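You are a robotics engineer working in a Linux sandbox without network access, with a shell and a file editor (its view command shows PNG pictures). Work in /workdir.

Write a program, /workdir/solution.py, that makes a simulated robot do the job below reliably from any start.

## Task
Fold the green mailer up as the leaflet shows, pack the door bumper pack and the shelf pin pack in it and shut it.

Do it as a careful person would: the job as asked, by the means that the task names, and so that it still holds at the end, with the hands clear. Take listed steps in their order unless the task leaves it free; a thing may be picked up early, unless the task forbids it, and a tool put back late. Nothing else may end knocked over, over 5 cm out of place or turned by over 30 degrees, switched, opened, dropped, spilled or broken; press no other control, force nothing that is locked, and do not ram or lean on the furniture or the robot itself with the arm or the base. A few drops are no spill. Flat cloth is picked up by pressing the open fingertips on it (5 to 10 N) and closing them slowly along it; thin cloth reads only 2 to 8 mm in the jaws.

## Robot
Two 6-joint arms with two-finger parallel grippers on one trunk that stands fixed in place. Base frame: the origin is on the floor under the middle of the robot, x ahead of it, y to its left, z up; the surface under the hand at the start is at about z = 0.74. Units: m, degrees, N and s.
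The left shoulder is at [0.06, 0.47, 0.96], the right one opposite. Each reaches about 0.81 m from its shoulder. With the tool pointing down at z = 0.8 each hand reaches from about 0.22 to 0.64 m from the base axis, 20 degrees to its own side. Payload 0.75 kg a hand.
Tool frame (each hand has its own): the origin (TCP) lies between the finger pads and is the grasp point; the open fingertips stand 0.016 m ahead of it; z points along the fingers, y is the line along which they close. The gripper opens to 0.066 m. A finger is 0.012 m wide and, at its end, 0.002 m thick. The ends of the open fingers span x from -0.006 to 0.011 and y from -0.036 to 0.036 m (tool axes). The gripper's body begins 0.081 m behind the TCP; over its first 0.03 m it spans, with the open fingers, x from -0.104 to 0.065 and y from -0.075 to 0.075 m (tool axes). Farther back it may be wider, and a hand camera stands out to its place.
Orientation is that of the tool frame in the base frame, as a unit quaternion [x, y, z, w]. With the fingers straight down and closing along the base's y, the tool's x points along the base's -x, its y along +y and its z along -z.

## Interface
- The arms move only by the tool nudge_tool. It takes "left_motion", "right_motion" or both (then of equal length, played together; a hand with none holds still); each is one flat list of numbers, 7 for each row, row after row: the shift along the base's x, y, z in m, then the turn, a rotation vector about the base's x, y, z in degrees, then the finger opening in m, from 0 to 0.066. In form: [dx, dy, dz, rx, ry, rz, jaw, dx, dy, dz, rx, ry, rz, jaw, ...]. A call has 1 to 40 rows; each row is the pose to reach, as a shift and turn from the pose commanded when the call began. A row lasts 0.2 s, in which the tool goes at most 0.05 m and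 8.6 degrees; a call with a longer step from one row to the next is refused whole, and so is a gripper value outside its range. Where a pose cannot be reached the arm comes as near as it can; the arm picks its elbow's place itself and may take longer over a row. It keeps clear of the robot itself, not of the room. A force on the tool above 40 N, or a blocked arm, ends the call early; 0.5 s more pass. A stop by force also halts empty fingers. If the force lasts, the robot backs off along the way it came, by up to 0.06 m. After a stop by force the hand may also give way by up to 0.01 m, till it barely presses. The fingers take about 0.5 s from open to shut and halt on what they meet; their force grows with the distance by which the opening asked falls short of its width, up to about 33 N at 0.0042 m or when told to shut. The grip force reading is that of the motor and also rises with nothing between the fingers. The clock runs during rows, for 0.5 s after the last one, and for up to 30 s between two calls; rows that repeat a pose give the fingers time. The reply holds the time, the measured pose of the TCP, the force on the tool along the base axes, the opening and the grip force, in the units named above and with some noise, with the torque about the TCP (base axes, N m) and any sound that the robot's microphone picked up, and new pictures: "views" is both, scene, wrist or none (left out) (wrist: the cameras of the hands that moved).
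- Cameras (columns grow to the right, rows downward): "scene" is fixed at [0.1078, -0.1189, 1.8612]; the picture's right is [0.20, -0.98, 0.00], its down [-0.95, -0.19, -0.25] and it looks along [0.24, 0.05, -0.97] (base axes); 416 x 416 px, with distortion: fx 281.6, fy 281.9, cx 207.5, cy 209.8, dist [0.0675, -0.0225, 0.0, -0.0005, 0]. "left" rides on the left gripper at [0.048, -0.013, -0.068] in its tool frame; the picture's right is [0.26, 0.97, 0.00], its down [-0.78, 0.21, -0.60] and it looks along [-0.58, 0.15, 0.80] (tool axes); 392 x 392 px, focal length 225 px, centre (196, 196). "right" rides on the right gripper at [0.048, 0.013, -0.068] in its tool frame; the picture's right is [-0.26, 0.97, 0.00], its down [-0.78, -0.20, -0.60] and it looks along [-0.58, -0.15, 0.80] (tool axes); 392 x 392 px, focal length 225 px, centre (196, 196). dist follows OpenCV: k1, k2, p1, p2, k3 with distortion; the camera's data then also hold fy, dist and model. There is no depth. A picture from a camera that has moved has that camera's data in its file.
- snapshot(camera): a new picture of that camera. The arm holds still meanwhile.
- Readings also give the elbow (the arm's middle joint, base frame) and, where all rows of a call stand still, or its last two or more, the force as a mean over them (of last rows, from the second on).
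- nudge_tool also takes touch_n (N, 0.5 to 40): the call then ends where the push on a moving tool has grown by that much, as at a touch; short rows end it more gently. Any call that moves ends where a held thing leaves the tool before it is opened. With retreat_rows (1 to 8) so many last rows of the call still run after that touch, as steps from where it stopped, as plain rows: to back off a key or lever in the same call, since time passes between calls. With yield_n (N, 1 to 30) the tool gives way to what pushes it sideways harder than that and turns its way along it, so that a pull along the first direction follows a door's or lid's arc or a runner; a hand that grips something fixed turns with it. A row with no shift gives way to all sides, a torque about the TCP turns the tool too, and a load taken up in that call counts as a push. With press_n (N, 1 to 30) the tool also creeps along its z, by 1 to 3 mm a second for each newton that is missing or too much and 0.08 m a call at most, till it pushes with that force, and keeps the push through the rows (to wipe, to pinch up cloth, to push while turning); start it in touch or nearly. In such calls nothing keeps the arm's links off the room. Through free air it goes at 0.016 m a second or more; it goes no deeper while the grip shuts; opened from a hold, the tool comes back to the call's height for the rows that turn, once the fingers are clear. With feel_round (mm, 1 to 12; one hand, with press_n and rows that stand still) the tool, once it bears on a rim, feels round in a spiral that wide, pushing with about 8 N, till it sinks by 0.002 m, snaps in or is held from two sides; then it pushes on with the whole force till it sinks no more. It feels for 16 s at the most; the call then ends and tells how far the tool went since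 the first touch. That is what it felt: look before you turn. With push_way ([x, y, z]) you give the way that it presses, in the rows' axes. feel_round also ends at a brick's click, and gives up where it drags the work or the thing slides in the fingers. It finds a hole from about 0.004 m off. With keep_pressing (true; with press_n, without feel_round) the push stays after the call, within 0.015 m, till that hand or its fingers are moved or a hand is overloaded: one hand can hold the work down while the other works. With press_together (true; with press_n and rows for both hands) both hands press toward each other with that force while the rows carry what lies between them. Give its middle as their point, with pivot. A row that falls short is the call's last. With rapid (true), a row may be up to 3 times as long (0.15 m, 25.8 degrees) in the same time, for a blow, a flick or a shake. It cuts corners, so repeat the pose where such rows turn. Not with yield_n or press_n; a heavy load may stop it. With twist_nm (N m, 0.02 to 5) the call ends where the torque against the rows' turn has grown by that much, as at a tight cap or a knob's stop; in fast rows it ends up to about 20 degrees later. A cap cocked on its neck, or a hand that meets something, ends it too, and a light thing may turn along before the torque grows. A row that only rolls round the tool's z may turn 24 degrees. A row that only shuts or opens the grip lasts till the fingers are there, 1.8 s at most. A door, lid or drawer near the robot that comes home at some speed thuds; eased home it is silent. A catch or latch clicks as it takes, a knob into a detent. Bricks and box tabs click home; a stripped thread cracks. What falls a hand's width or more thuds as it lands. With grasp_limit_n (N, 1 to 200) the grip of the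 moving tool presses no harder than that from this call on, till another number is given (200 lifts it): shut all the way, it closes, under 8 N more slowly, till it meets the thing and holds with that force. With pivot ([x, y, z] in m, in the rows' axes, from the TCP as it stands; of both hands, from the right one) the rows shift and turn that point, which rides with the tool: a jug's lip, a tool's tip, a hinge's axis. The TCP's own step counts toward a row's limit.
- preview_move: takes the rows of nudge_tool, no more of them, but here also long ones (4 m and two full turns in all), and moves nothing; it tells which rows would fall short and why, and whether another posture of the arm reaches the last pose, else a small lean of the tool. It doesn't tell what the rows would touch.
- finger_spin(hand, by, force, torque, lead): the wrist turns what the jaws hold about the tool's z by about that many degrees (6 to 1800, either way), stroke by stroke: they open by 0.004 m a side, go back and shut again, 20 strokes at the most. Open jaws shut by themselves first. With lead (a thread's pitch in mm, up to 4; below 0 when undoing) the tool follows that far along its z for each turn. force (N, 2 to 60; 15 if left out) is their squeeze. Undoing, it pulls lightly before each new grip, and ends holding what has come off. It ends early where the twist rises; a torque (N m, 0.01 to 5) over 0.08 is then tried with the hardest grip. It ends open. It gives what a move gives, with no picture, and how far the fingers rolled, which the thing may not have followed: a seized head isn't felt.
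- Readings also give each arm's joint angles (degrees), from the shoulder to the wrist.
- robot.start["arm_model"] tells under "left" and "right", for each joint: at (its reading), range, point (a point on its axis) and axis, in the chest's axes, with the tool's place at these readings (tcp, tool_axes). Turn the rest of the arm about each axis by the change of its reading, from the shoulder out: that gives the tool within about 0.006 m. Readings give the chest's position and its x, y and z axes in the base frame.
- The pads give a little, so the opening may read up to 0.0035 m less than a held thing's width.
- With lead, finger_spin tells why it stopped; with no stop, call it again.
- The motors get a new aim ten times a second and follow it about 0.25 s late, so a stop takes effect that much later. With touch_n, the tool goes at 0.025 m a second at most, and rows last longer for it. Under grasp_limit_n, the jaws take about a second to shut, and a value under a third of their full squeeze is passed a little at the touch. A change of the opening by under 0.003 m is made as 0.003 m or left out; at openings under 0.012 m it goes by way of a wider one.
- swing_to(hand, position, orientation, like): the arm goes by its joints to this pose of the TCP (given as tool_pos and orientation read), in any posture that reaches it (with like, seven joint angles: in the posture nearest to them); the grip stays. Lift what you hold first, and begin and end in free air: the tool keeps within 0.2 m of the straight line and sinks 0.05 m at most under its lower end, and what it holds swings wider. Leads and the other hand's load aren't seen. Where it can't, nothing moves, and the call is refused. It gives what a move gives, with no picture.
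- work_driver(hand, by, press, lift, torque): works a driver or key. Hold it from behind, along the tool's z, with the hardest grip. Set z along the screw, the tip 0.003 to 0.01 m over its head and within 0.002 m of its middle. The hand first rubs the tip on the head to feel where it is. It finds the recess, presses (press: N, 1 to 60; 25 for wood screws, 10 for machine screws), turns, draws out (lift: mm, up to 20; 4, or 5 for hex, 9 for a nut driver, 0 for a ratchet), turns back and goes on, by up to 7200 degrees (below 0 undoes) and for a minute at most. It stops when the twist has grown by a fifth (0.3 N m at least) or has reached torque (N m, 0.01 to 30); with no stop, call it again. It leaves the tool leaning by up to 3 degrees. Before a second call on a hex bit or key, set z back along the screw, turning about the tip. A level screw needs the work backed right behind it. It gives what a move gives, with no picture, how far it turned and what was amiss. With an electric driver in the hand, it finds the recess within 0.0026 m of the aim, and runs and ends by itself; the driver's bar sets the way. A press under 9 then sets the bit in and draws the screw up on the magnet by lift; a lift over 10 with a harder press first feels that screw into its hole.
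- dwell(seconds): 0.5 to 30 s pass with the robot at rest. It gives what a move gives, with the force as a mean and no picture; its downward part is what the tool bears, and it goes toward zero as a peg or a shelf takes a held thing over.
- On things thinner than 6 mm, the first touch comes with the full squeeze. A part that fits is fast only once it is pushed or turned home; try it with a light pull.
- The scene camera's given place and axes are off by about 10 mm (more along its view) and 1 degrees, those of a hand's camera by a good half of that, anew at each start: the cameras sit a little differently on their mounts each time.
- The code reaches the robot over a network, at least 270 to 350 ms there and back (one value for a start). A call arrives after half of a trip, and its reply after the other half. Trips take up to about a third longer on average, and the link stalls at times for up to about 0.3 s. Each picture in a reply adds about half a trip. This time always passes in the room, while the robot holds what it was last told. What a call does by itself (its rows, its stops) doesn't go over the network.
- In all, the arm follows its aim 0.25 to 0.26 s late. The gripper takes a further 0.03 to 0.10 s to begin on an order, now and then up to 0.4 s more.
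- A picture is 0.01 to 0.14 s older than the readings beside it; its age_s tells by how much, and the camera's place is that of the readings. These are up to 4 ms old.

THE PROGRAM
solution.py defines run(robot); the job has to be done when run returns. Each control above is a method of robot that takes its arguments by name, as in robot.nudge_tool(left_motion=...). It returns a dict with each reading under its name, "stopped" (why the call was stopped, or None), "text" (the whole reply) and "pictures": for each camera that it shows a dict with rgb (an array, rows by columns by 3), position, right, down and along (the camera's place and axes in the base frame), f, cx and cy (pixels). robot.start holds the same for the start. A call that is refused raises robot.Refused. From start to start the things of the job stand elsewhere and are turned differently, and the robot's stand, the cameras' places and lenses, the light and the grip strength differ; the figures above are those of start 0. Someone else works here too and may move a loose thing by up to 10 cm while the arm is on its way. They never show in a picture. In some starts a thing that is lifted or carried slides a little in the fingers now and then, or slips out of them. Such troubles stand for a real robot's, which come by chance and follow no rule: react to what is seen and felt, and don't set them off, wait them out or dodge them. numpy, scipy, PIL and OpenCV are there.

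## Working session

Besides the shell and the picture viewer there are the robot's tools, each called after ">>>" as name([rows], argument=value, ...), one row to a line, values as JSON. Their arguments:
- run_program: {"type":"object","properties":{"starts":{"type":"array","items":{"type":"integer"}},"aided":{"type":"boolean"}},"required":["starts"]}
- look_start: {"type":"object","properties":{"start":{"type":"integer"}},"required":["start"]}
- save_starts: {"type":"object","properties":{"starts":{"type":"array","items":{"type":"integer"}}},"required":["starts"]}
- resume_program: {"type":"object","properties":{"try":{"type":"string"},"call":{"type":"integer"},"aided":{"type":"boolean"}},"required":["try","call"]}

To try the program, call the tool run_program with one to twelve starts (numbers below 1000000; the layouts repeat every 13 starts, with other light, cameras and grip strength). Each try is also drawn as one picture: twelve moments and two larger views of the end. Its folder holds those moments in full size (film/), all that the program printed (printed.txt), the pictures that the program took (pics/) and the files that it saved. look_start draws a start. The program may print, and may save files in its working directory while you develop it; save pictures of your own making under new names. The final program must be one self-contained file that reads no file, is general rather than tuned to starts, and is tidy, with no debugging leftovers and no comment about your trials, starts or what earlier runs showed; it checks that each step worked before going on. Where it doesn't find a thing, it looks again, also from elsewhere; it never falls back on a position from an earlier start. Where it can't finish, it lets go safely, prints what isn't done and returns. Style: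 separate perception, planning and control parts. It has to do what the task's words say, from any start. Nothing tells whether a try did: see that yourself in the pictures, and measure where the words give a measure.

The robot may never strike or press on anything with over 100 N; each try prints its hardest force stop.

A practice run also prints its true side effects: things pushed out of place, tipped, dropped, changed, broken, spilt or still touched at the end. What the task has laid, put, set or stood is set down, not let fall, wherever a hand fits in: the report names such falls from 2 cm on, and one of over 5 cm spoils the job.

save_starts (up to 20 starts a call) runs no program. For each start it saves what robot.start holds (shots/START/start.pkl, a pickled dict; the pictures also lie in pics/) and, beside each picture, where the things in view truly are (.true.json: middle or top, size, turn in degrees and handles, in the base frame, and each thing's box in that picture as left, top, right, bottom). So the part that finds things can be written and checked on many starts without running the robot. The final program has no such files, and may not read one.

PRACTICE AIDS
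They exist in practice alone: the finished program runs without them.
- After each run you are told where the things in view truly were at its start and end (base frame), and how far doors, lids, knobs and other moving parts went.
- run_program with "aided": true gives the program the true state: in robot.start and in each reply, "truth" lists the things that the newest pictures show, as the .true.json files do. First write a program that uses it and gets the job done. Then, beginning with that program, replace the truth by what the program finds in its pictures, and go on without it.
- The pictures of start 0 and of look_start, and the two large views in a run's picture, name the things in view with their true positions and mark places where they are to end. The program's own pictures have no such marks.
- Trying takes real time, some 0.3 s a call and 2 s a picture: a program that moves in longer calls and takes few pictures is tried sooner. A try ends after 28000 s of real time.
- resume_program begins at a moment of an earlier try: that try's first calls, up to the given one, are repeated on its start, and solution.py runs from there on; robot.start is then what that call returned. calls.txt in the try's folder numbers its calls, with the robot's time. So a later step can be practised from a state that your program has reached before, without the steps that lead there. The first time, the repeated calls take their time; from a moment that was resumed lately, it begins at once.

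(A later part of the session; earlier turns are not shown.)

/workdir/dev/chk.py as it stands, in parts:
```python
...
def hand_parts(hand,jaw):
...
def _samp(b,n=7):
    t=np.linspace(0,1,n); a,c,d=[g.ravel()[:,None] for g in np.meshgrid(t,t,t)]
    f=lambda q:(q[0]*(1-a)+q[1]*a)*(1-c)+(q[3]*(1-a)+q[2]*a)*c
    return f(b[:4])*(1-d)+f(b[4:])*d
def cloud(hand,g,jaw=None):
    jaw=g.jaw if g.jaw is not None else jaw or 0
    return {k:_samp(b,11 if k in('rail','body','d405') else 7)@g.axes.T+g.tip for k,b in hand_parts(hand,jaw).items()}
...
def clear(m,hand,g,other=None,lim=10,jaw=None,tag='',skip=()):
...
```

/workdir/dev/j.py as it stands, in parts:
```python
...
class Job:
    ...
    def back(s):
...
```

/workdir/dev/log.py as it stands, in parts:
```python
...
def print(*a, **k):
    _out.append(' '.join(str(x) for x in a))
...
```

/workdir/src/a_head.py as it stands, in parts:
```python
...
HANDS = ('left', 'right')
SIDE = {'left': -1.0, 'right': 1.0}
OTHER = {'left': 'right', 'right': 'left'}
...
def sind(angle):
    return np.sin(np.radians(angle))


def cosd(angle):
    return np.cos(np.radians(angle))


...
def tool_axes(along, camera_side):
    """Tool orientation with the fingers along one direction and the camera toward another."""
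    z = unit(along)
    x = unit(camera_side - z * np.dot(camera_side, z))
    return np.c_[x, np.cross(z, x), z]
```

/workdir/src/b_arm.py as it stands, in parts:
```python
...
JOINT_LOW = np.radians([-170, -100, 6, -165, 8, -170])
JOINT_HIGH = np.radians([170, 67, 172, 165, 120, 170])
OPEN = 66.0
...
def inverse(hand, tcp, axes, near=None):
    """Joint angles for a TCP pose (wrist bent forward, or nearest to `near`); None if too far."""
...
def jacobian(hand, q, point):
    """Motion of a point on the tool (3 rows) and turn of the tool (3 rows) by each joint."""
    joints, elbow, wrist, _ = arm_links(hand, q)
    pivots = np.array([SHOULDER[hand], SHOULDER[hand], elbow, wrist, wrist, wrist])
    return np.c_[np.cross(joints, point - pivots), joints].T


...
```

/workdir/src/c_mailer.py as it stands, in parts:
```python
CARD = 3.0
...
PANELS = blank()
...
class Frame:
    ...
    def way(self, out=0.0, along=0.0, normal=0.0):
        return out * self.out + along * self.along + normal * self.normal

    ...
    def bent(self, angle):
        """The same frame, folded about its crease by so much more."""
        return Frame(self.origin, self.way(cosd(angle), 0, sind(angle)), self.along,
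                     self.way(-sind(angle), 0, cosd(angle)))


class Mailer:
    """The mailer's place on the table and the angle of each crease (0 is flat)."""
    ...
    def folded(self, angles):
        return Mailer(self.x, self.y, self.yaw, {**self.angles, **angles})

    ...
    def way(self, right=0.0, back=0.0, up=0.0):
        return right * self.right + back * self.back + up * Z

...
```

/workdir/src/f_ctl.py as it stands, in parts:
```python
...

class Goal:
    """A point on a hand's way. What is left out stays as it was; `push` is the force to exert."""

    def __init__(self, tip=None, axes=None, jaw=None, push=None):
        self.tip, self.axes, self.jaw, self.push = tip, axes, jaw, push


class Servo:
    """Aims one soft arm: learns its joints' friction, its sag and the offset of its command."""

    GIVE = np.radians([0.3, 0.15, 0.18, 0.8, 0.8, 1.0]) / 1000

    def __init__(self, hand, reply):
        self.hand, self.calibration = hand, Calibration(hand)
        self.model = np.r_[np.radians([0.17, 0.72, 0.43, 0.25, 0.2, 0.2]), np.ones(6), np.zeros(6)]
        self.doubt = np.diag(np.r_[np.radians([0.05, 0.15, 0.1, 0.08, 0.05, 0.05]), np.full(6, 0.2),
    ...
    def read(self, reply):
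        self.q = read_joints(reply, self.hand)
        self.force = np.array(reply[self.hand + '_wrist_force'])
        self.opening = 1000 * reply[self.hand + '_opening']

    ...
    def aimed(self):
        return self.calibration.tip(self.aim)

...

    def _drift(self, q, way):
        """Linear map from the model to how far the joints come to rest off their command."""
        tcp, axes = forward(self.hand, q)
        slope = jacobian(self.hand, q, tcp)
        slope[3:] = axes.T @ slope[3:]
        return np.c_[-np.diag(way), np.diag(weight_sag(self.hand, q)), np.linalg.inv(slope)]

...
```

```bash
cd /workdir
cat > src/e_plan.py <<'EOF'
# ======================================================================= planning

class Goal:
    """A point on a hand's way. What is left out stays as it was; `push` is the force to exert."""

    def __init__(self, tip=None, axes=None, jaw=None, push=None):
        self.tip, self.axes, self.jaw, self.push = tip, axes, jaw, push

    def shifted(self, shift):
        return Goal(self.tip + shift, self.axes, self.jaw, self.push)


WORK_PLACE = (385.0, 70.0, -80.0)
SURVEY = {
    'left': [(66, 4, 122, -52, 51, -31), (57, 6, 117, 15, 40, 42), (42, 5, 126, 72, 27, 18), (11, 21, 144, 114, 77, 1),
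             (19, 49, 65, 65, 75, 110), (26, 50, 64, 48, 108, -18), (29, 55, 43, 18, 108, -58)],
    'right': [(81, 19, 113, -80, 61, -35), (31, 47, 65, 70, 72, 93), (24, 30, 113, 104, 61, 58), (53, 0, 126, 75, 24, 37),
              (54, 19, 116, 49, 27, 16), (35, 52, 64, 57, 90, 21), (38, 54, 35, 13, 107, -68)]}
SCOOP_LEAN, SCOOP_FORCE = 24.0, 10.0


def between(stages, count):
    """Rows of numbers that run evenly through the stages, `count` rows to each."""
    stages = np.array(stages, float)
    return [a + share * (b - a) for a, b in zip(stages, stages[1:]) for share in np.arange(1, count + 1) / count]


def leaning(toward, lean, camera_side):
    """Fingers down, with the wrist leaning that way."""
    return tool_axes(-Z * cosd(lean) - toward * sind(lean), camera_side)


def by_finger(point, axes, jaw, side, push=None):
    """The goal that puts the tip of the finger on that side at the point."""
    return Goal(point - jaw / 2 * axes[:, 1] * np.sign(axes[:, 1] @ side), axes, jaw, push)


def holding(mailer, right, back, lean_right, lean_back, camera):
    """Shut fingers on the base; the camera is turned by that angle from the right toward the back."""
    return Goal(mailer.at(right, back, CARD), tool_axes(-mailer.way(lean_right, lean_back, 1),
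                                                        mailer.way(cosd(camera), sind(camera))), 0)


class Scoop:
    """Lifts a flat flap: the outer pad presses against its edge and carries it up round the crease."""

    def __init__(self, flap, length, along, camera_side):
        self.flap, self.length, self.along = flap, length, along
        self.axes = leaning(flap.out, SCOOP_LEAN, camera_side)

    def finger(self, point, push=None):
        return by_finger(point, self.axes, OPEN, self.flap.out, push)

    def at(self, angle, beyond=0.0, push=None):
        return self.finger(self.flap.bent(angle).at(self.length + beyond, self.along, -0.5), push)

    def lift(self, top):
        """Up to `top` degrees, pressing toward the crease, less so once the card lies on the pad."""
        return [self.at(angle, -4, -self.flap.bent(angle).out * np.interp(angle, [30, 65], [SCOOP_FORCE, 2]))
                for angle in np.arange(4, top + 1, 4)]

    def over(self, start, top):
        """On over the crease with the fingertip on the flap's outer face."""
        return [self.finger(self.flap.bent(angle).at(np.interp(angle, [start, start + 16], [-4, -15]) + self.length,
                                                     self.along, -2), 0 * Z) for angle in np.r_[start + 4:top:5, top]]


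def wing_pinch(mailer, hand, back, lid, wing, tilt, depth=20.0, off=0.0, jaw=None):
    """Fingers on a lid wing, pointing at its crease, with the mailer folded so."""
    frame = mailer.folded({'back': back, 'lid': lid, hand + ' wing': wing}).frame(hand + ' wing')
    return Goal(frame.at(depth, 200, off), tool_axes(frame.way(-cosd(tilt), -sind(tilt)), -frame.along), jaw)


def ear_push(mailer, hand, name, angle, radius=47.0, clear=5.0):
    """Shut fingers from above at the outer face of an ear that is folded so far."""
    flat, ear = mailer.frame(name, 0), mailer.frame(name, angle)
    height = 104 * np.sign(PANELS[name].outline[0, 1])
    return Goal(ear.at(radius, height, -clear), tool_axes(-mailer.way(0.35 * SIDE[hand], 0, 1), -mailer.back), 0)


def side_folded(mailer, hand, outer, over):
    """The mailer with one outer side wall up so far and its inner wall turned `over` from it."""
    return mailer.folded({hand + ' outer': outer, hand + ' top': over / 2, hand + ' inner': over / 2})


def straddle(mailer, hand, outer, over, radius, lean, jaw=None):
    """One fingertip on the inner side wall's outer face; the other, unless `jaw` is given, on the outer wall's."""
    point = side_folded(mailer, hand, outer, over).frame(hand + ' inner').at(radius, 0, -CARD / 2)
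    wall = mailer.frame(hand + ' outer', 0)
    if jaw is None:
        jaw = (CARD / 2 - (point - wall.origin) @ wall.out) / cosd(lean)
    return by_finger(point, leaning(wall.out, lean, -mailer.back), jaw, -wall.out)


EOF
python3 - <<'EOF'
s=open('/workdir/src/f_ctl.py').read()
i=s.index('class Goal:'); j=s.index('class Servo:')
s=s[:i]+s[j:]
s=s.replace('''    def _drift(self''','''    def give(self, way):
        """How far the fingertips yield, in mm for each newton, to a force along that way."""
        lever = way @ jacobian(self.hand, self.aim, self.aimed()[0])[:3]
        return float(lever ** 2 @ self.GIVE)

    def _drift(self''')
open('/workdir/src/f_ctl.py','w').write(s)
EOF
cat > dev/hold.py <<'EOF'
exec(open('dev/chk.py').read())
from scipy.spatial import cKDTree
from scipy.optimize import differential_evolution
def panel_points(m,skip=('base',)):
    out=[]
    for n in PANELS:
        if n in skip: continue
        o=PANELS[n].outline; g=np.mgrid[o[:,0].min():o[:,0].max():4,o[:,1].min():o[:,1].max():4].reshape(2,-1).T
        g=g[[cv2.pointPolygonTest(o.astype('f4'),tuple(map(float,p)),False)>=0 for p in g]]
        e=np.vstack([np.linspace(a,b,int(np.linalg.norm(b-a)/3)+2) for a,b in zip(o,np.roll(o,-1,0))]); g=np.r_[g,e]; f=m.frame(n)
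        out.append(f.origin+g[:,:1]*f.out+g[:,1:]*f.along)
    return np.vstack(out)
def skin(hand,jaw):
    out=[]
    for k,b in hand_parts(hand,jaw).items():
        n=9 if k in('rail','body','d405','fing+','fing-') else 4; t=np.linspace(0,1,n); e=sum((g.ravel()%1==0)*1 for g in np.meshgrid(t,t,t)); out.append(_samp(b,n)[e>=2 if n==9 else e>=1])
    return np.vstack(out)
def search(tag,hand,states,goals,bounds,want=(0,0),wt=.05,make=None):
    m=states[0]; A=cKDTree(np.vstack([panel_points(k) for k in states])); B=cKDTree(np.vstack([np.vstack(list(cloud(OTHER[hand],g).values())) for g in goals])); P0=skin(hand,0); hi=P0[:,2]<-60
    def parts(x):
        g=(make or holding)(m,*x); P=P0@g.axes.T+g.tip; q=inverse(hand,g.tip-16*g.axes[:,2],g.axes)
        if q is None: return [-50]
        return [A.query(P,distance_upper_bound=30)[0].min()-1.5,B.query(P,distance_upper_bound=70)[0].min()-22,P[hi,2].min()-746,np.hypot(np.maximum(P[:,0]-160,0),np.maximum(P[:,2]-830,0)).min()-25,np.degrees(min((q-JOINT_LOW).min(),(JOINT_HIGH-q).min(),(q[2]-.55)))-4]
    r=differential_evolution(lambda x:-min(min(parts(x)),18)+wt*np.hypot(x[0]-want[0],x[1]-want[1])+3*np.hypot(x[2],x[3]),bounds,popsize=12,maxiter=30,seed=1,polish=False)
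    x=np.round(r.x,2); print(tag,hand,'(%.0f, %.0f, %.2f, %.2f, %.0f)'%tuple(x),'card/other/table/plate/joint',np.minimum(parts(x),99)); return (make or holding)(m,*x)
BD=lambda u0,u1,v0,v1:[(u0,u1),(v0,v1),(-.8,.8),(-.6,.6),(-180,180)]
EOF
cat > /tmp/t.py <<'EOF'
exec(open('dev/hold.py').read())
m=Mailer(*WORK_PLACE)
S=[];G=[]
for k in ((0,0,40,0),(20,3,35,5),(45,5,10,12),(70,0,-10,15),(85,-35,-10,18),(120,-55,0,22),(160,-70,0,25),(162,-65,0,25)):
    S.append(m.folded({'back':k[0],'lid':k[1],'left wing':k[2]})); G.append(wing_pinch(m,'left',*k,jaw=0))
search('crank','right',S,G,BD(-80,60,-40,0),(-100,-30))
m=m.folded({'back':90,'lid':-38})
f=m.frame('front',0)
for cam in (1,-1):
    sc=Scoop(f,62.6,-45,cam*m.right); G=[sc.at(0,7)]+sc.lift(64)[::5]+sc.over(64,162)[::4]+sc.over(64,162)[-1:]
    S=[m.folded({'front':a}) for a in (0,60,90,120,140,162)]
    H=search('front %d'%cam,'right',S,G,BD(-20,80,0,50),(-45,20))
    for g in (G[0],G[3],G[-1]): clear(m,'left',g,H,skip=('front','left front ear'))
m=m.folded({'front':90})
for h in HANDS:
    S=[m.folded({k+e:a for k in HANDS for e in (' front ear',' back ear')}) for a in (0,88)]; G=[ear_push(m,h,h+e,a) for e in (' front ear',' back ear') for a in (-10,40,90,130,165)]
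    S+=[m.folded({h+e:a for e in (' front ear',' back ear')}) for a in (130,160)]
    H=search('ears',OTHER[h],S,G,BD(-70,70,-30,30),(0,0),.02)
    for g in G[::4]+G[-1:]: clear(m,h,g,H,skip=(h+' front ear',h+' back ear'))
m=m.folded({k+e:88 for k in HANDS for e in (' front ear',' back ear')})
for h in HANDS:
    G=[straddle(m,h,*k) for k in ((37,28,45,28,56),(75,60,45,28,56),(90,90,42,28),(90,135,44,12),(90,180,45,0))]; sc=Scoop(m.frame(h+' inner',0),61,0,-m.back)
    G+=[sc.at(0,7),sc.finger(side_folded(m,h,75,60).frame(h+' inner').at(45,0,-2))]
    H=search('side',OTHER[h],[side_folded(m,OTHER[h],90,180)],G,BD(-70,70,-45,45),(0,0),.02)
    for g in G: clear(m,h,g,H,skip=(h+' outer',h+' inner',h+' top'),tag='%.0f'%g.jaw)
EOF
time python3 /tmp/t.py
```

```text
crank right (19, -27, 0.27, -0.57, 58) card/other/table/plate/joint [15.  99.  30.3 15.8 14.6]
front 1 right (79, 28, 0.36, -0.10, 145) card/other/table/plate/joint [ 8.8 22.1 41.9 99.  11.1]
 l r410  [  72   33  106  -36   43 -161] carr+/PLATE 21; rail/PLATE 0
 l r416  [  68   28  105  -33   47 -169] 
 l r441 UNREACHABLE [  57   35   98  -34   42 -179] cam/OTHER 44
front -1 right (79, 23, 0.60, -0.11, -120) card/other/table/plate/joint [ 7.1 12.1 33.2 99.  13.5]
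 l r410  [ 72  33 106 -36  43  19] carr-/PLATE 23; rail/PLATE 0
 l r416  [ 68  28 105 -33  47  11] 
 l r441  [ 57  35  98 -34  42   1] d405/OTHER 34
ears right (39, 12, 0.25, -0.40, 111) card/other/table/plate/joint [11.9 13.  38.1 76.  12.2]
 l r292  [ 43  14 134  35  20  22] 
 l r383  [ 48  25 113  22  28  39] rail/OTHER 35
 l r412  [ 38  29 106  24  33  30] d405/lid 2; d405/left wing -1
 l r440  [37 33 98 22 37 31] fing+/back 0; fing+/lid -0; fing-/back 0; fing-/lid 0; d405/lid -1; d405/tuck -1; d405/left wing -1
ears left (-45, -10, -0.03, -0.02, -4) card/other/table/plate/joint [19.8 17.8 57.  99.  20.8]
 r r425  [ 48  31 102  25  38  19] 
 r r507  [54 43 78 19 47 32] rail/OTHER 38
 r r550  [47 52 61 18 57 28] d405/lid 2; d405/right wing -1
 r r578  [47 59 46 17 64 31] fing+/back 0; fing+/lid 0; fing-/back 0; fing-/lid -0; d405/lid -1; d405/tuck -1; d405/right wing -1; rail/OTHER 40
side right (25, -15, 0.48, -0.01, 178) card/other/table/plate/joint [ 9.9  9.6 39.5 99.   9.6]
56 l r293  [ 20  10 133  51  32 -13] 
56 l r350  [ 33  15 121  42  31  10] 
55 l r368  [ 37  22 116  45  27   9] 
41 l r408  [ 42  28 107  13  36  42] 
10 l r431  [ 44  33 101   0  47  54] fing+/left front ear 2; fing+/left back ear 2; d405/lid 8; d405/left wing 8; rail/OTHER 32
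66 l r293  [ 21  20 133  58  24 -22] 
66 l r406  [ 41  18 107  25  38  33] tip-/OTHER 38
side left (-26, 13, -0.23, -0.31, 55) card/other/table/plate/joint [13.4 13.5 43.4 63.7 12.6]
56 r r450  [32 32 95 36 47 -1] 
56 r r494  [42 37 82 31 50 14] 
55 r r508  [45 43 77 31 47 16] 
41 r r540  [50 49 65 11 58 35] fing+/OTHER 43
10 r r559  [52 55 57  0 69 42] fing-/right front ear 2; fing-/right back ear 2; d405/lid 8; d405/right wing 8; rail/OTHER 35
66 r r450  [33 38 95 34 42 -2] 
66 r r538  [49 42 66 22 59 29] tip+/OTHER 39
real	0m48.960s
user	0m49.056s
sys	0m0.072s
```

```bash
cd /workdir; ls -la src dev | head -120; wc -l src/*
```

```text
dev:
total 156
drwxr-xr-x 2 agent agent 4096 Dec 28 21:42 .
drwxr-xr-x 9 agent agent 4096 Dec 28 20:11 ..
-rw-r--r-- 1 agent agent  131 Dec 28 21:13 b.sh
-rw-r--r-- 1 agent agent 4976 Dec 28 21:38 chk.py
-rw-r--r-- 1 agent agent 4942 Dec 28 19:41 ctl0.py
-rw-r--r-- 1 agent agent 1809 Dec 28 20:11 dry.py
-rw-r--r-- 1 agent agent  882 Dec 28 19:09 e1.py
-rw-r--r-- 1 agent agent 2484 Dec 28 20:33 e10.py
-rw-r--r-- 1 agent agent 2452 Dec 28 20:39 e11.py
-rw-r--r-- 1 agent agent 1603 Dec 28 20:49 e12.py
-rw-r--r-- 1 agent agent  303 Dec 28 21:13 e13.py
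-rw-r--r-- 1 agent agent 1682 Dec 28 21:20 e14.py
-rw-r--r-- 1 agent agent 1123 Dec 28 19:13 e2.py
-rw-r--r-- 1 agent agent 1107 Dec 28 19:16 e3.py
-rw-r--r-- 1 agent agent 2056 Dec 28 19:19 e4.py
-rw-r--r-- 1 agent agent 1680 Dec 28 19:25 e5.py
-rw-r--r-- 1 agent agent 2429 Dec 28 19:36 e6.py
-rw-r--r-- 1 agent agent 3192 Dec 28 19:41 e7.py
-rw-r--r-- 1 agent agent 2321 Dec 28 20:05 e8.py
-rw-r--r-- 1 agent agent 3268 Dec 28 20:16 e9.py
-rw-r--r-- 1 agent agent 4768 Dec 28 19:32 flat.py
-rw-r--r-- 1 agent agent 2023 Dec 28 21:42 hold.py
-rw-r--r-- 1 agent agent 6658 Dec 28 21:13 j.py
-rw-r--r-- 1 agent agent 1819 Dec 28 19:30 kin.py
-rw-r--r-- 1 agent agent 3256 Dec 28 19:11 lib0.py
-rw-r--r-- 1 agent agent  746 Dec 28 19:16 log.py
-rw-r--r-- 1 agent agent  123 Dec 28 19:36 mk.sh
-rw-r--r-- 1 agent agent  714 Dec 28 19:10 mont.py
-rw-r--r-- 1 agent agent  875 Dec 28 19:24 ortho.py
-rw-r--r-- 1 agent agent   92 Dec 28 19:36 out.sh
-rw-r--r-- 1 agent agent 2786 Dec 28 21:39 pick.py
-rw-r--r-- 1 agent agent 1100 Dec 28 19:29 plot.py
-rw-r--r-- 1 agent agent 2068 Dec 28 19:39 servo.py
-rw-r--r-- 1 agent agent  465 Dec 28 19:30 truepose.pkl
-rw-r--r-- 1 agent agent  934 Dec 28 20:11 x0.py

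src:
total 60
drwxr-xr-x 2 agent agent  4096 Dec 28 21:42 .
drwxr-xr-x 9 agent agent  4096 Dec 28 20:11 ..
-rw-r--r-- 1 agent agent  1873 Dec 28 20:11 a_head.py
-rw-r--r-- 1 agent agent  4324 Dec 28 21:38 b_arm.py
-rw-r--r-- 1 agent agent  5795 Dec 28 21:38 c_mailer.py
-rw-r--r-- 1 agent agent 15033 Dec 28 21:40 d_see.py
-rw-r--r-- 1 agent agent  4699 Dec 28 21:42 e_plan.py
-rw-r--r-- 1 agent agent  7574 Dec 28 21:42 f_ctl.py
   67 src/a_head.py
   91 src/b_arm.py
  132 src/c_mailer.py
  256 src/d_see.py
   94 src/e_plan.py
  149 src/f_ctl.py
  789 total
```

```bash
cd /workdir; cat src/a_head.py src/b_arm.py src/c_mailer.py
```

```text
"""Folds the green mailer, packs the two packs in it and shuts it.

Lengths are in mm, angles of card and tool in degrees, joint angles in radians.
The parts: geometry, perception, planning, control, and the job itself.
"""
import cv2
import numpy as np
from scipy.ndimage import map_coordinates
from scipy.optimize import least_squares
from scipy.spatial.transform import Rotation

HANDS = ('left', 'right')
SIDE = {'left': -1.0, 'right': 1.0}
OTHER = {'left': 'right', 'right': 'left'}
TABLE = 740.0
X, Y, Z = np.eye(3)


class Trouble(Exception):
    """A step did not go as planned."""


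# ======================================================================= geometry

def sind(angle):
    return np.sin(np.radians(angle))


def cosd(angle):
    return np.cos(np.radians(angle))


def wrap(angle, period=360.0):
    return (angle + period / 2) % period - period / 2


def unit(vector):
    vector = np.asarray(vector, float)
    return vector / np.linalg.norm(vector, axis=-1, keepdims=True)


def turn(vector):
    """Rotation matrix of a rotation vector in radians."""
    angle = float(np.sqrt(np.dot(vector, vector)))
    if angle < 1e-12:
        return np.eye(3)
    x, y, z = np.asarray(vector) / angle
    cross = np.array([[0, -z, y], [z, 0, -x], [-y, x, 0]])
    return np.eye(3) + np.sin(angle) * cross + (1 - np.cos(angle)) * cross @ cross


def about(axis, angle):
    return turn(np.radians(angle) * np.asarray(axis, float))


def turn_between(start, end):
    """Rotation vector (radians, base axes) that takes one orientation to the other."""
    return Rotation.from_matrix(end @ start.T).as_rotvec()


def tool_axes(along, camera_side):
    """Tool orientation with the fingers along one direction and the camera toward another."""
    z = unit(along)
    x = unit(camera_side - z * np.dot(camera_side, z))
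    return np.c_[x, np.cross(z, x), z]


SHOULDER = {'left': np.array([60.0, 470.0, 960.0]), 'right': np.array([60.0, -470.0, 960.0])}
UPPER_ARM, FOREARM, WRIST_TO_TCP, TCP_TO_TIP = np.array([60.0, 0.0, 300.0]), 300.0, 199.4, 16.0
JOINT_LOW = np.radians([-170, -100, 6, -165, 8, -170])
JOINT_HIGH = np.radians([170, 67, 172, 165, 120, 170])
OPEN = 66.0


def arm_links(hand, q):
    """Joint axes, elbow, wrist and tool orientation at these joint angles."""
    side = SIDE[hand]
    axes = turn(side * q[0] * Z) @ turn(q[1] * Y)
    pitch = axes[:, 1]
    elbow = SHOULDER[hand] + axes @ UPPER_ARM
    axes = axes @ turn(q[2] * Y)
    forearm = axes[:, 2]
    axes = axes @ turn(side * q[3] * Z) @ turn(q[4] * Y)
    joints = np.array([side * Z, pitch, pitch, side * forearm, axes[:, 1], side * axes[:, 2]])
    return joints, elbow, elbow + FOREARM * forearm, axes @ turn(side * q[5] * Z)


def forward(hand, q):
    """Place of the TCP and orientation of the tool."""
    _, _, wrist, axes = arm_links(hand, q)
    return wrist + WRIST_TO_TCP * axes[:, 2], axes


def inverse(hand, tcp, axes, near=None):
    """Joint angles for a TCP pose (wrist bent forward, or nearest to `near`); None if too far."""
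    side = SIDE[hand]
    wrist = tcp - WRIST_TO_TCP * axes[:, 2] - SHOULDER[hand]
    upper, crank = np.linalg.norm(UPPER_ARM), np.arctan2(UPPER_ARM[0], UPPER_ARM[2])
    cosine = (wrist @ wrist - upper ** 2 - FOREARM ** 2) / (2 * upper * FOREARM)
    if abs(cosine) >= 1:
        return None
    waist, bend = np.arctan2(wrist[1], wrist[0]), np.arccos(cosine)
    lift = (np.arctan2(np.hypot(*wrist[:2]), wrist[2]) - crank
            - np.arctan2(FOREARM * np.sin(bend), upper + FOREARM * cosine))
    rest = (turn(waist * Z) @ turn((lift + bend + crank) * Y)).T @ axes
    choices = [np.array([side * waist, lift, bend + crank,
                         side * np.arctan2(way * rest[1, 2], way * rest[0, 2]),
                         way * np.arccos(np.clip(rest[2, 2], -1, 1)),
                         side * np.arctan2(way * rest[2, 1], -way * rest[2, 0])]) for way in (1, -1)]
    return choices[0] if near is None else min(choices, key=lambda q: np.abs(q - near).sum())


def jacobian(hand, q, point):
    """Motion of a point on the tool (3 rows) and turn of the tool (3 rows) by each joint."""
    joints, elbow, wrist, _ = arm_links(hand, q)
    pivots = np.array([SHOULDER[hand], SHOULDER[hand], elbow, wrist, wrist, wrist])
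    return np.c_[np.cross(joints, point - pivots), joints].T


def weight_sag(hand, q):
    """How far the arm's own weight turns each soft joint."""
    joints, elbow, wrist, axes = arm_links(hand, q)
    upper, fore, along, across = (-np.cross(joints, lever)[:, 2] for lever in (
        (elbow - SHOULDER[hand]) / 1000, (wrist - elbow) / 1000, axes[:, 2], axes[:, 0]))
    return np.radians([0, 3.9 * upper[1] + fore[1] + 0.42 * along[1], 1.7 * fore[2] + 0.03 * along[2],
                       0.48 * along[3], 0.53 * along[4], -0.28 * across[5]])


def read_joints(reply, hand):
    """Joint angles of a reply, refined by the finer reading of the tool's place."""
    q = np.radians(np.delete(reply[hand + '_joint angles'], 2))
    tcp = 1000 * np.array(reply[hand + '_tool_pos'])
    slope = jacobian(hand, q, tcp)[:3]
    return q + slope.T @ np.linalg.solve(slope @ slope.T + 2e3 * np.eye(3), tcp - forward(hand, q)[0])


class Calibration:
    """How one arm and its camera truly stand, against what the readings say."""

    def __init__(self, hand, values=None):
        self.hand = hand
        self.values = np.zeros(15) if values is None else values
        self.joints, self.base = np.radians(self.values[:6]), self.values[6:9]
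        self.mount, self.tilt = self.values[9:12], np.radians(self.values[12:])

    def tip(self, q):
        """True place of the point between the fingertips, and true tool orientation."""
        tcp, axes = forward(self.hand, q + self.joints)
        return tcp + self.base + TCP_TO_TIP * axes[:, 2], axes

    def joints_for(self, tip, axes):
        """Joint readings at which the fingertips truly stand so; None if out of reach."""
        q = inverse(self.hand, tip - TCP_TO_TIP * axes[:, 2] - self.base, axes)
        if q is None or (q - self.joints < JOINT_LOW).any() or (q - self.joints > JOINT_HIGH).any():
            return None
        return q - self.joints


CARD = 3.0


class Panel:
    """A panel of the blank: it hangs on `parent` at `crease` mm from the blank's middle, toward `out`.

    Its outline is given as (distance from the crease, place along the crease).
    """

    def __init__(self, parent, out, crease, outline):
        self.parent, self.out, self.crease = parent, out, crease
        self.along = Y if out[0] else X
        self.outline = np.array(outline, float)
        self.flat = (crease + self.outline[:, :1]) * out + self.outline[:, 1:] * self.along

    def cut_sides(self, panels):
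        """The sides of the outline that are cut edges rather than creases, as pairs of corner numbers."""
        creases = [p for p in panels.values() if p.parent and self in (p, panels[p.parent])]
        sides = [(i - 1, i) for i in range(len(self.flat))]
        return np.array([side for side in sides if not any(
            np.abs(self.flat[list(side)] @ p.out - p.crease).max() < 1 for p in creases)], int).reshape(-1, 2)


def mirrored(half):
    return half + [(out, -along) for out, along in half[::-1]]


def blank():
    panels = {
        'base': Panel(None, Y, 0.0, mirrored([(-64, 103.2), (64, 103.2)])),
        'front': Panel('base', -Y, 64.0, mirrored([(0, 100), (62.6, 100), (62.6, 10), (55.5, 7), (52.6, 0.1)])),
        'back': Panel('base', Y, 64.0, mirrored([(0, 100), (62.8, 100)])),
        'lid': Panel('back', Y, 126.8, mirrored([(0, 92), (125.1, 92)])),
        'tuck': Panel('lid', Y, 251.9, mirrored([(0, 87), (37, 87), (45, 84.7), (53, 77.5), (55.8, 68)]))}
    ear = [(0, 67.9), (57.6, 67.9), (60.4, 71), (60.4, 109), (35.1, 122.6), (0, 124.9)]
    wing = [(0, 130), (11, 132), (18, 136), (28, 144.5), (38, 156.5), (54.3, 181), (54.3, 225.5), (0, 244.6)]
    for hand in HANDS:
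        out = SIDE[hand] * X
        panels.update({
            hand + ' front ear': Panel('front', out, 99.9, [(a, -b) for a, b in ear]),
            hand + ' back ear': Panel('back', out, 99.9, ear),
            hand + ' outer': Panel('base', out, 103.2, mirrored([(0, 65.3), (63.2, 65.3)])),
            hand + ' top': Panel(hand + ' outer', out, 166.4, mirrored([(0, 61.2), (6.7, 61.2)])),
            hand + ' inner': Panel(hand + ' top', out, 173.1, mirrored([(0, 61.2), (60.9, 58)])),
            hand + ' wing': Panel('lid', out, 92.0, wing)})
    return panels


PANELS = blank()
CREASES = tuple(PANELS)[1:]
CUT_SIDES = {name: panel.cut_sides(PANELS) for name, panel in PANELS.items()}
SLOTS = [np.array([(95, 21, 0), (99.3, 21, 0), (99.3, 47.5, 0), (95, 47.5, 0)]) * (u, v, 0)
         for u in (-1, 1) for v in (-1, 1)]


class Frame:
    """Where a panel is: its crease, the ways out from and along the crease, its inner face's normal."""

    def __init__(self, origin, out, along, normal):
        self.origin, self.out, self.along, self.normal = origin, out, along, normal

    def way(self, out=0.0, along=0.0, normal=0.0):
        return out * self.out + along * self.along + normal * self.normal

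    def at(self, out=0.0, along=0.0, normal=0.0):
        return self.origin + self.way(out, along, normal)

    def bent(self, angle):
        """The same frame, folded about its crease by so much more."""
        return Frame(self.origin, self.way(cosd(angle), 0, sind(angle)), self.along,
                     self.way(-sind(angle), 0, cosd(angle)))


class Mailer:
    """The mailer's place on the table and the angle of each crease (0 is flat)."""

    def __init__(self, x, y, yaw, angles=None):
        self.x, self.y, self.yaw = x, y, yaw
        self.angles = dict.fromkeys(CREASES, 0.0)
        self.angles.update(angles or {})
        self.right, self.back, _ = about(Z, yaw).T
        self.poses = {'base': (np.c_[self.right, self.back, Z], self.at(up=CARD / 2))}

    def __getitem__(self, crease):
        return self.angles[crease]

    def folded(self, angles):
        return Mailer(self.x, self.y, self.yaw, {**self.angles, **angles})

    def placed(self, x, y, yaw):
        return Mailer(x, y, yaw, self.angles)

    def way(self, right=0.0, back=0.0, up=0.0):
        return right * self.right + back * self.back + up * Z

    def at(self, right=0.0, back=0.0, up=0.0):
        """A point given from the middle of the base and the table's top."""
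        return np.array([self.x, self.y, TABLE]) + self.way(right, back, up)

    def pose(self, name):
        """Rotation and shift that take a panel from the flat blank's axes to its place."""
        if name not in self.poses:
            panel = PANELS[name]
            axes, shift = self.pose(panel.parent)
            bent = axes @ about([panel.out[1], -panel.out[0], 0], self.angles[name])
            self.poses[name] = bent, shift + (axes - bent) @ panel.out * panel.crease
        return self.poses[name]

    def frame(self, name, angle=None):
        """A panel's frame, as it stands or with its own crease at the given angle."""
        panel, (axes, shift) = PANELS[name], self.pose(name)
        frame = Frame(shift + axes @ panel.out * panel.crease, axes @ panel.out, axes @ panel.along, axes[:, 2])
        return frame if angle is None else frame.bent(angle - self.angles[name])

    def corners(self, name):
        axes, shift = self.pose(name)
        return PANELS[name].flat @ axes.T + shift


class Pack:
    """One of the two packs, lying flat."""

    SIZES = {'door bumper pack': np.array([90.0, 50.0, 18.0]), 'shelf pin pack': np.array([75.0, 45.0, 18.0])}

    def __init__(self, name, x, y, yaw, floor=TABLE):
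        self.name, self.size, self.foot, self.yaw = name, self.SIZES[name], np.array([x, y, floor]), yaw

    def corners(self):
        unit_box = np.array([(x, y, z) for x in (-0.5, 0.5) for y in (-0.5, 0.5) for z in (0, 1)])
        return (unit_box * self.size) @ about(Z, self.yaw).T + self.foot
```

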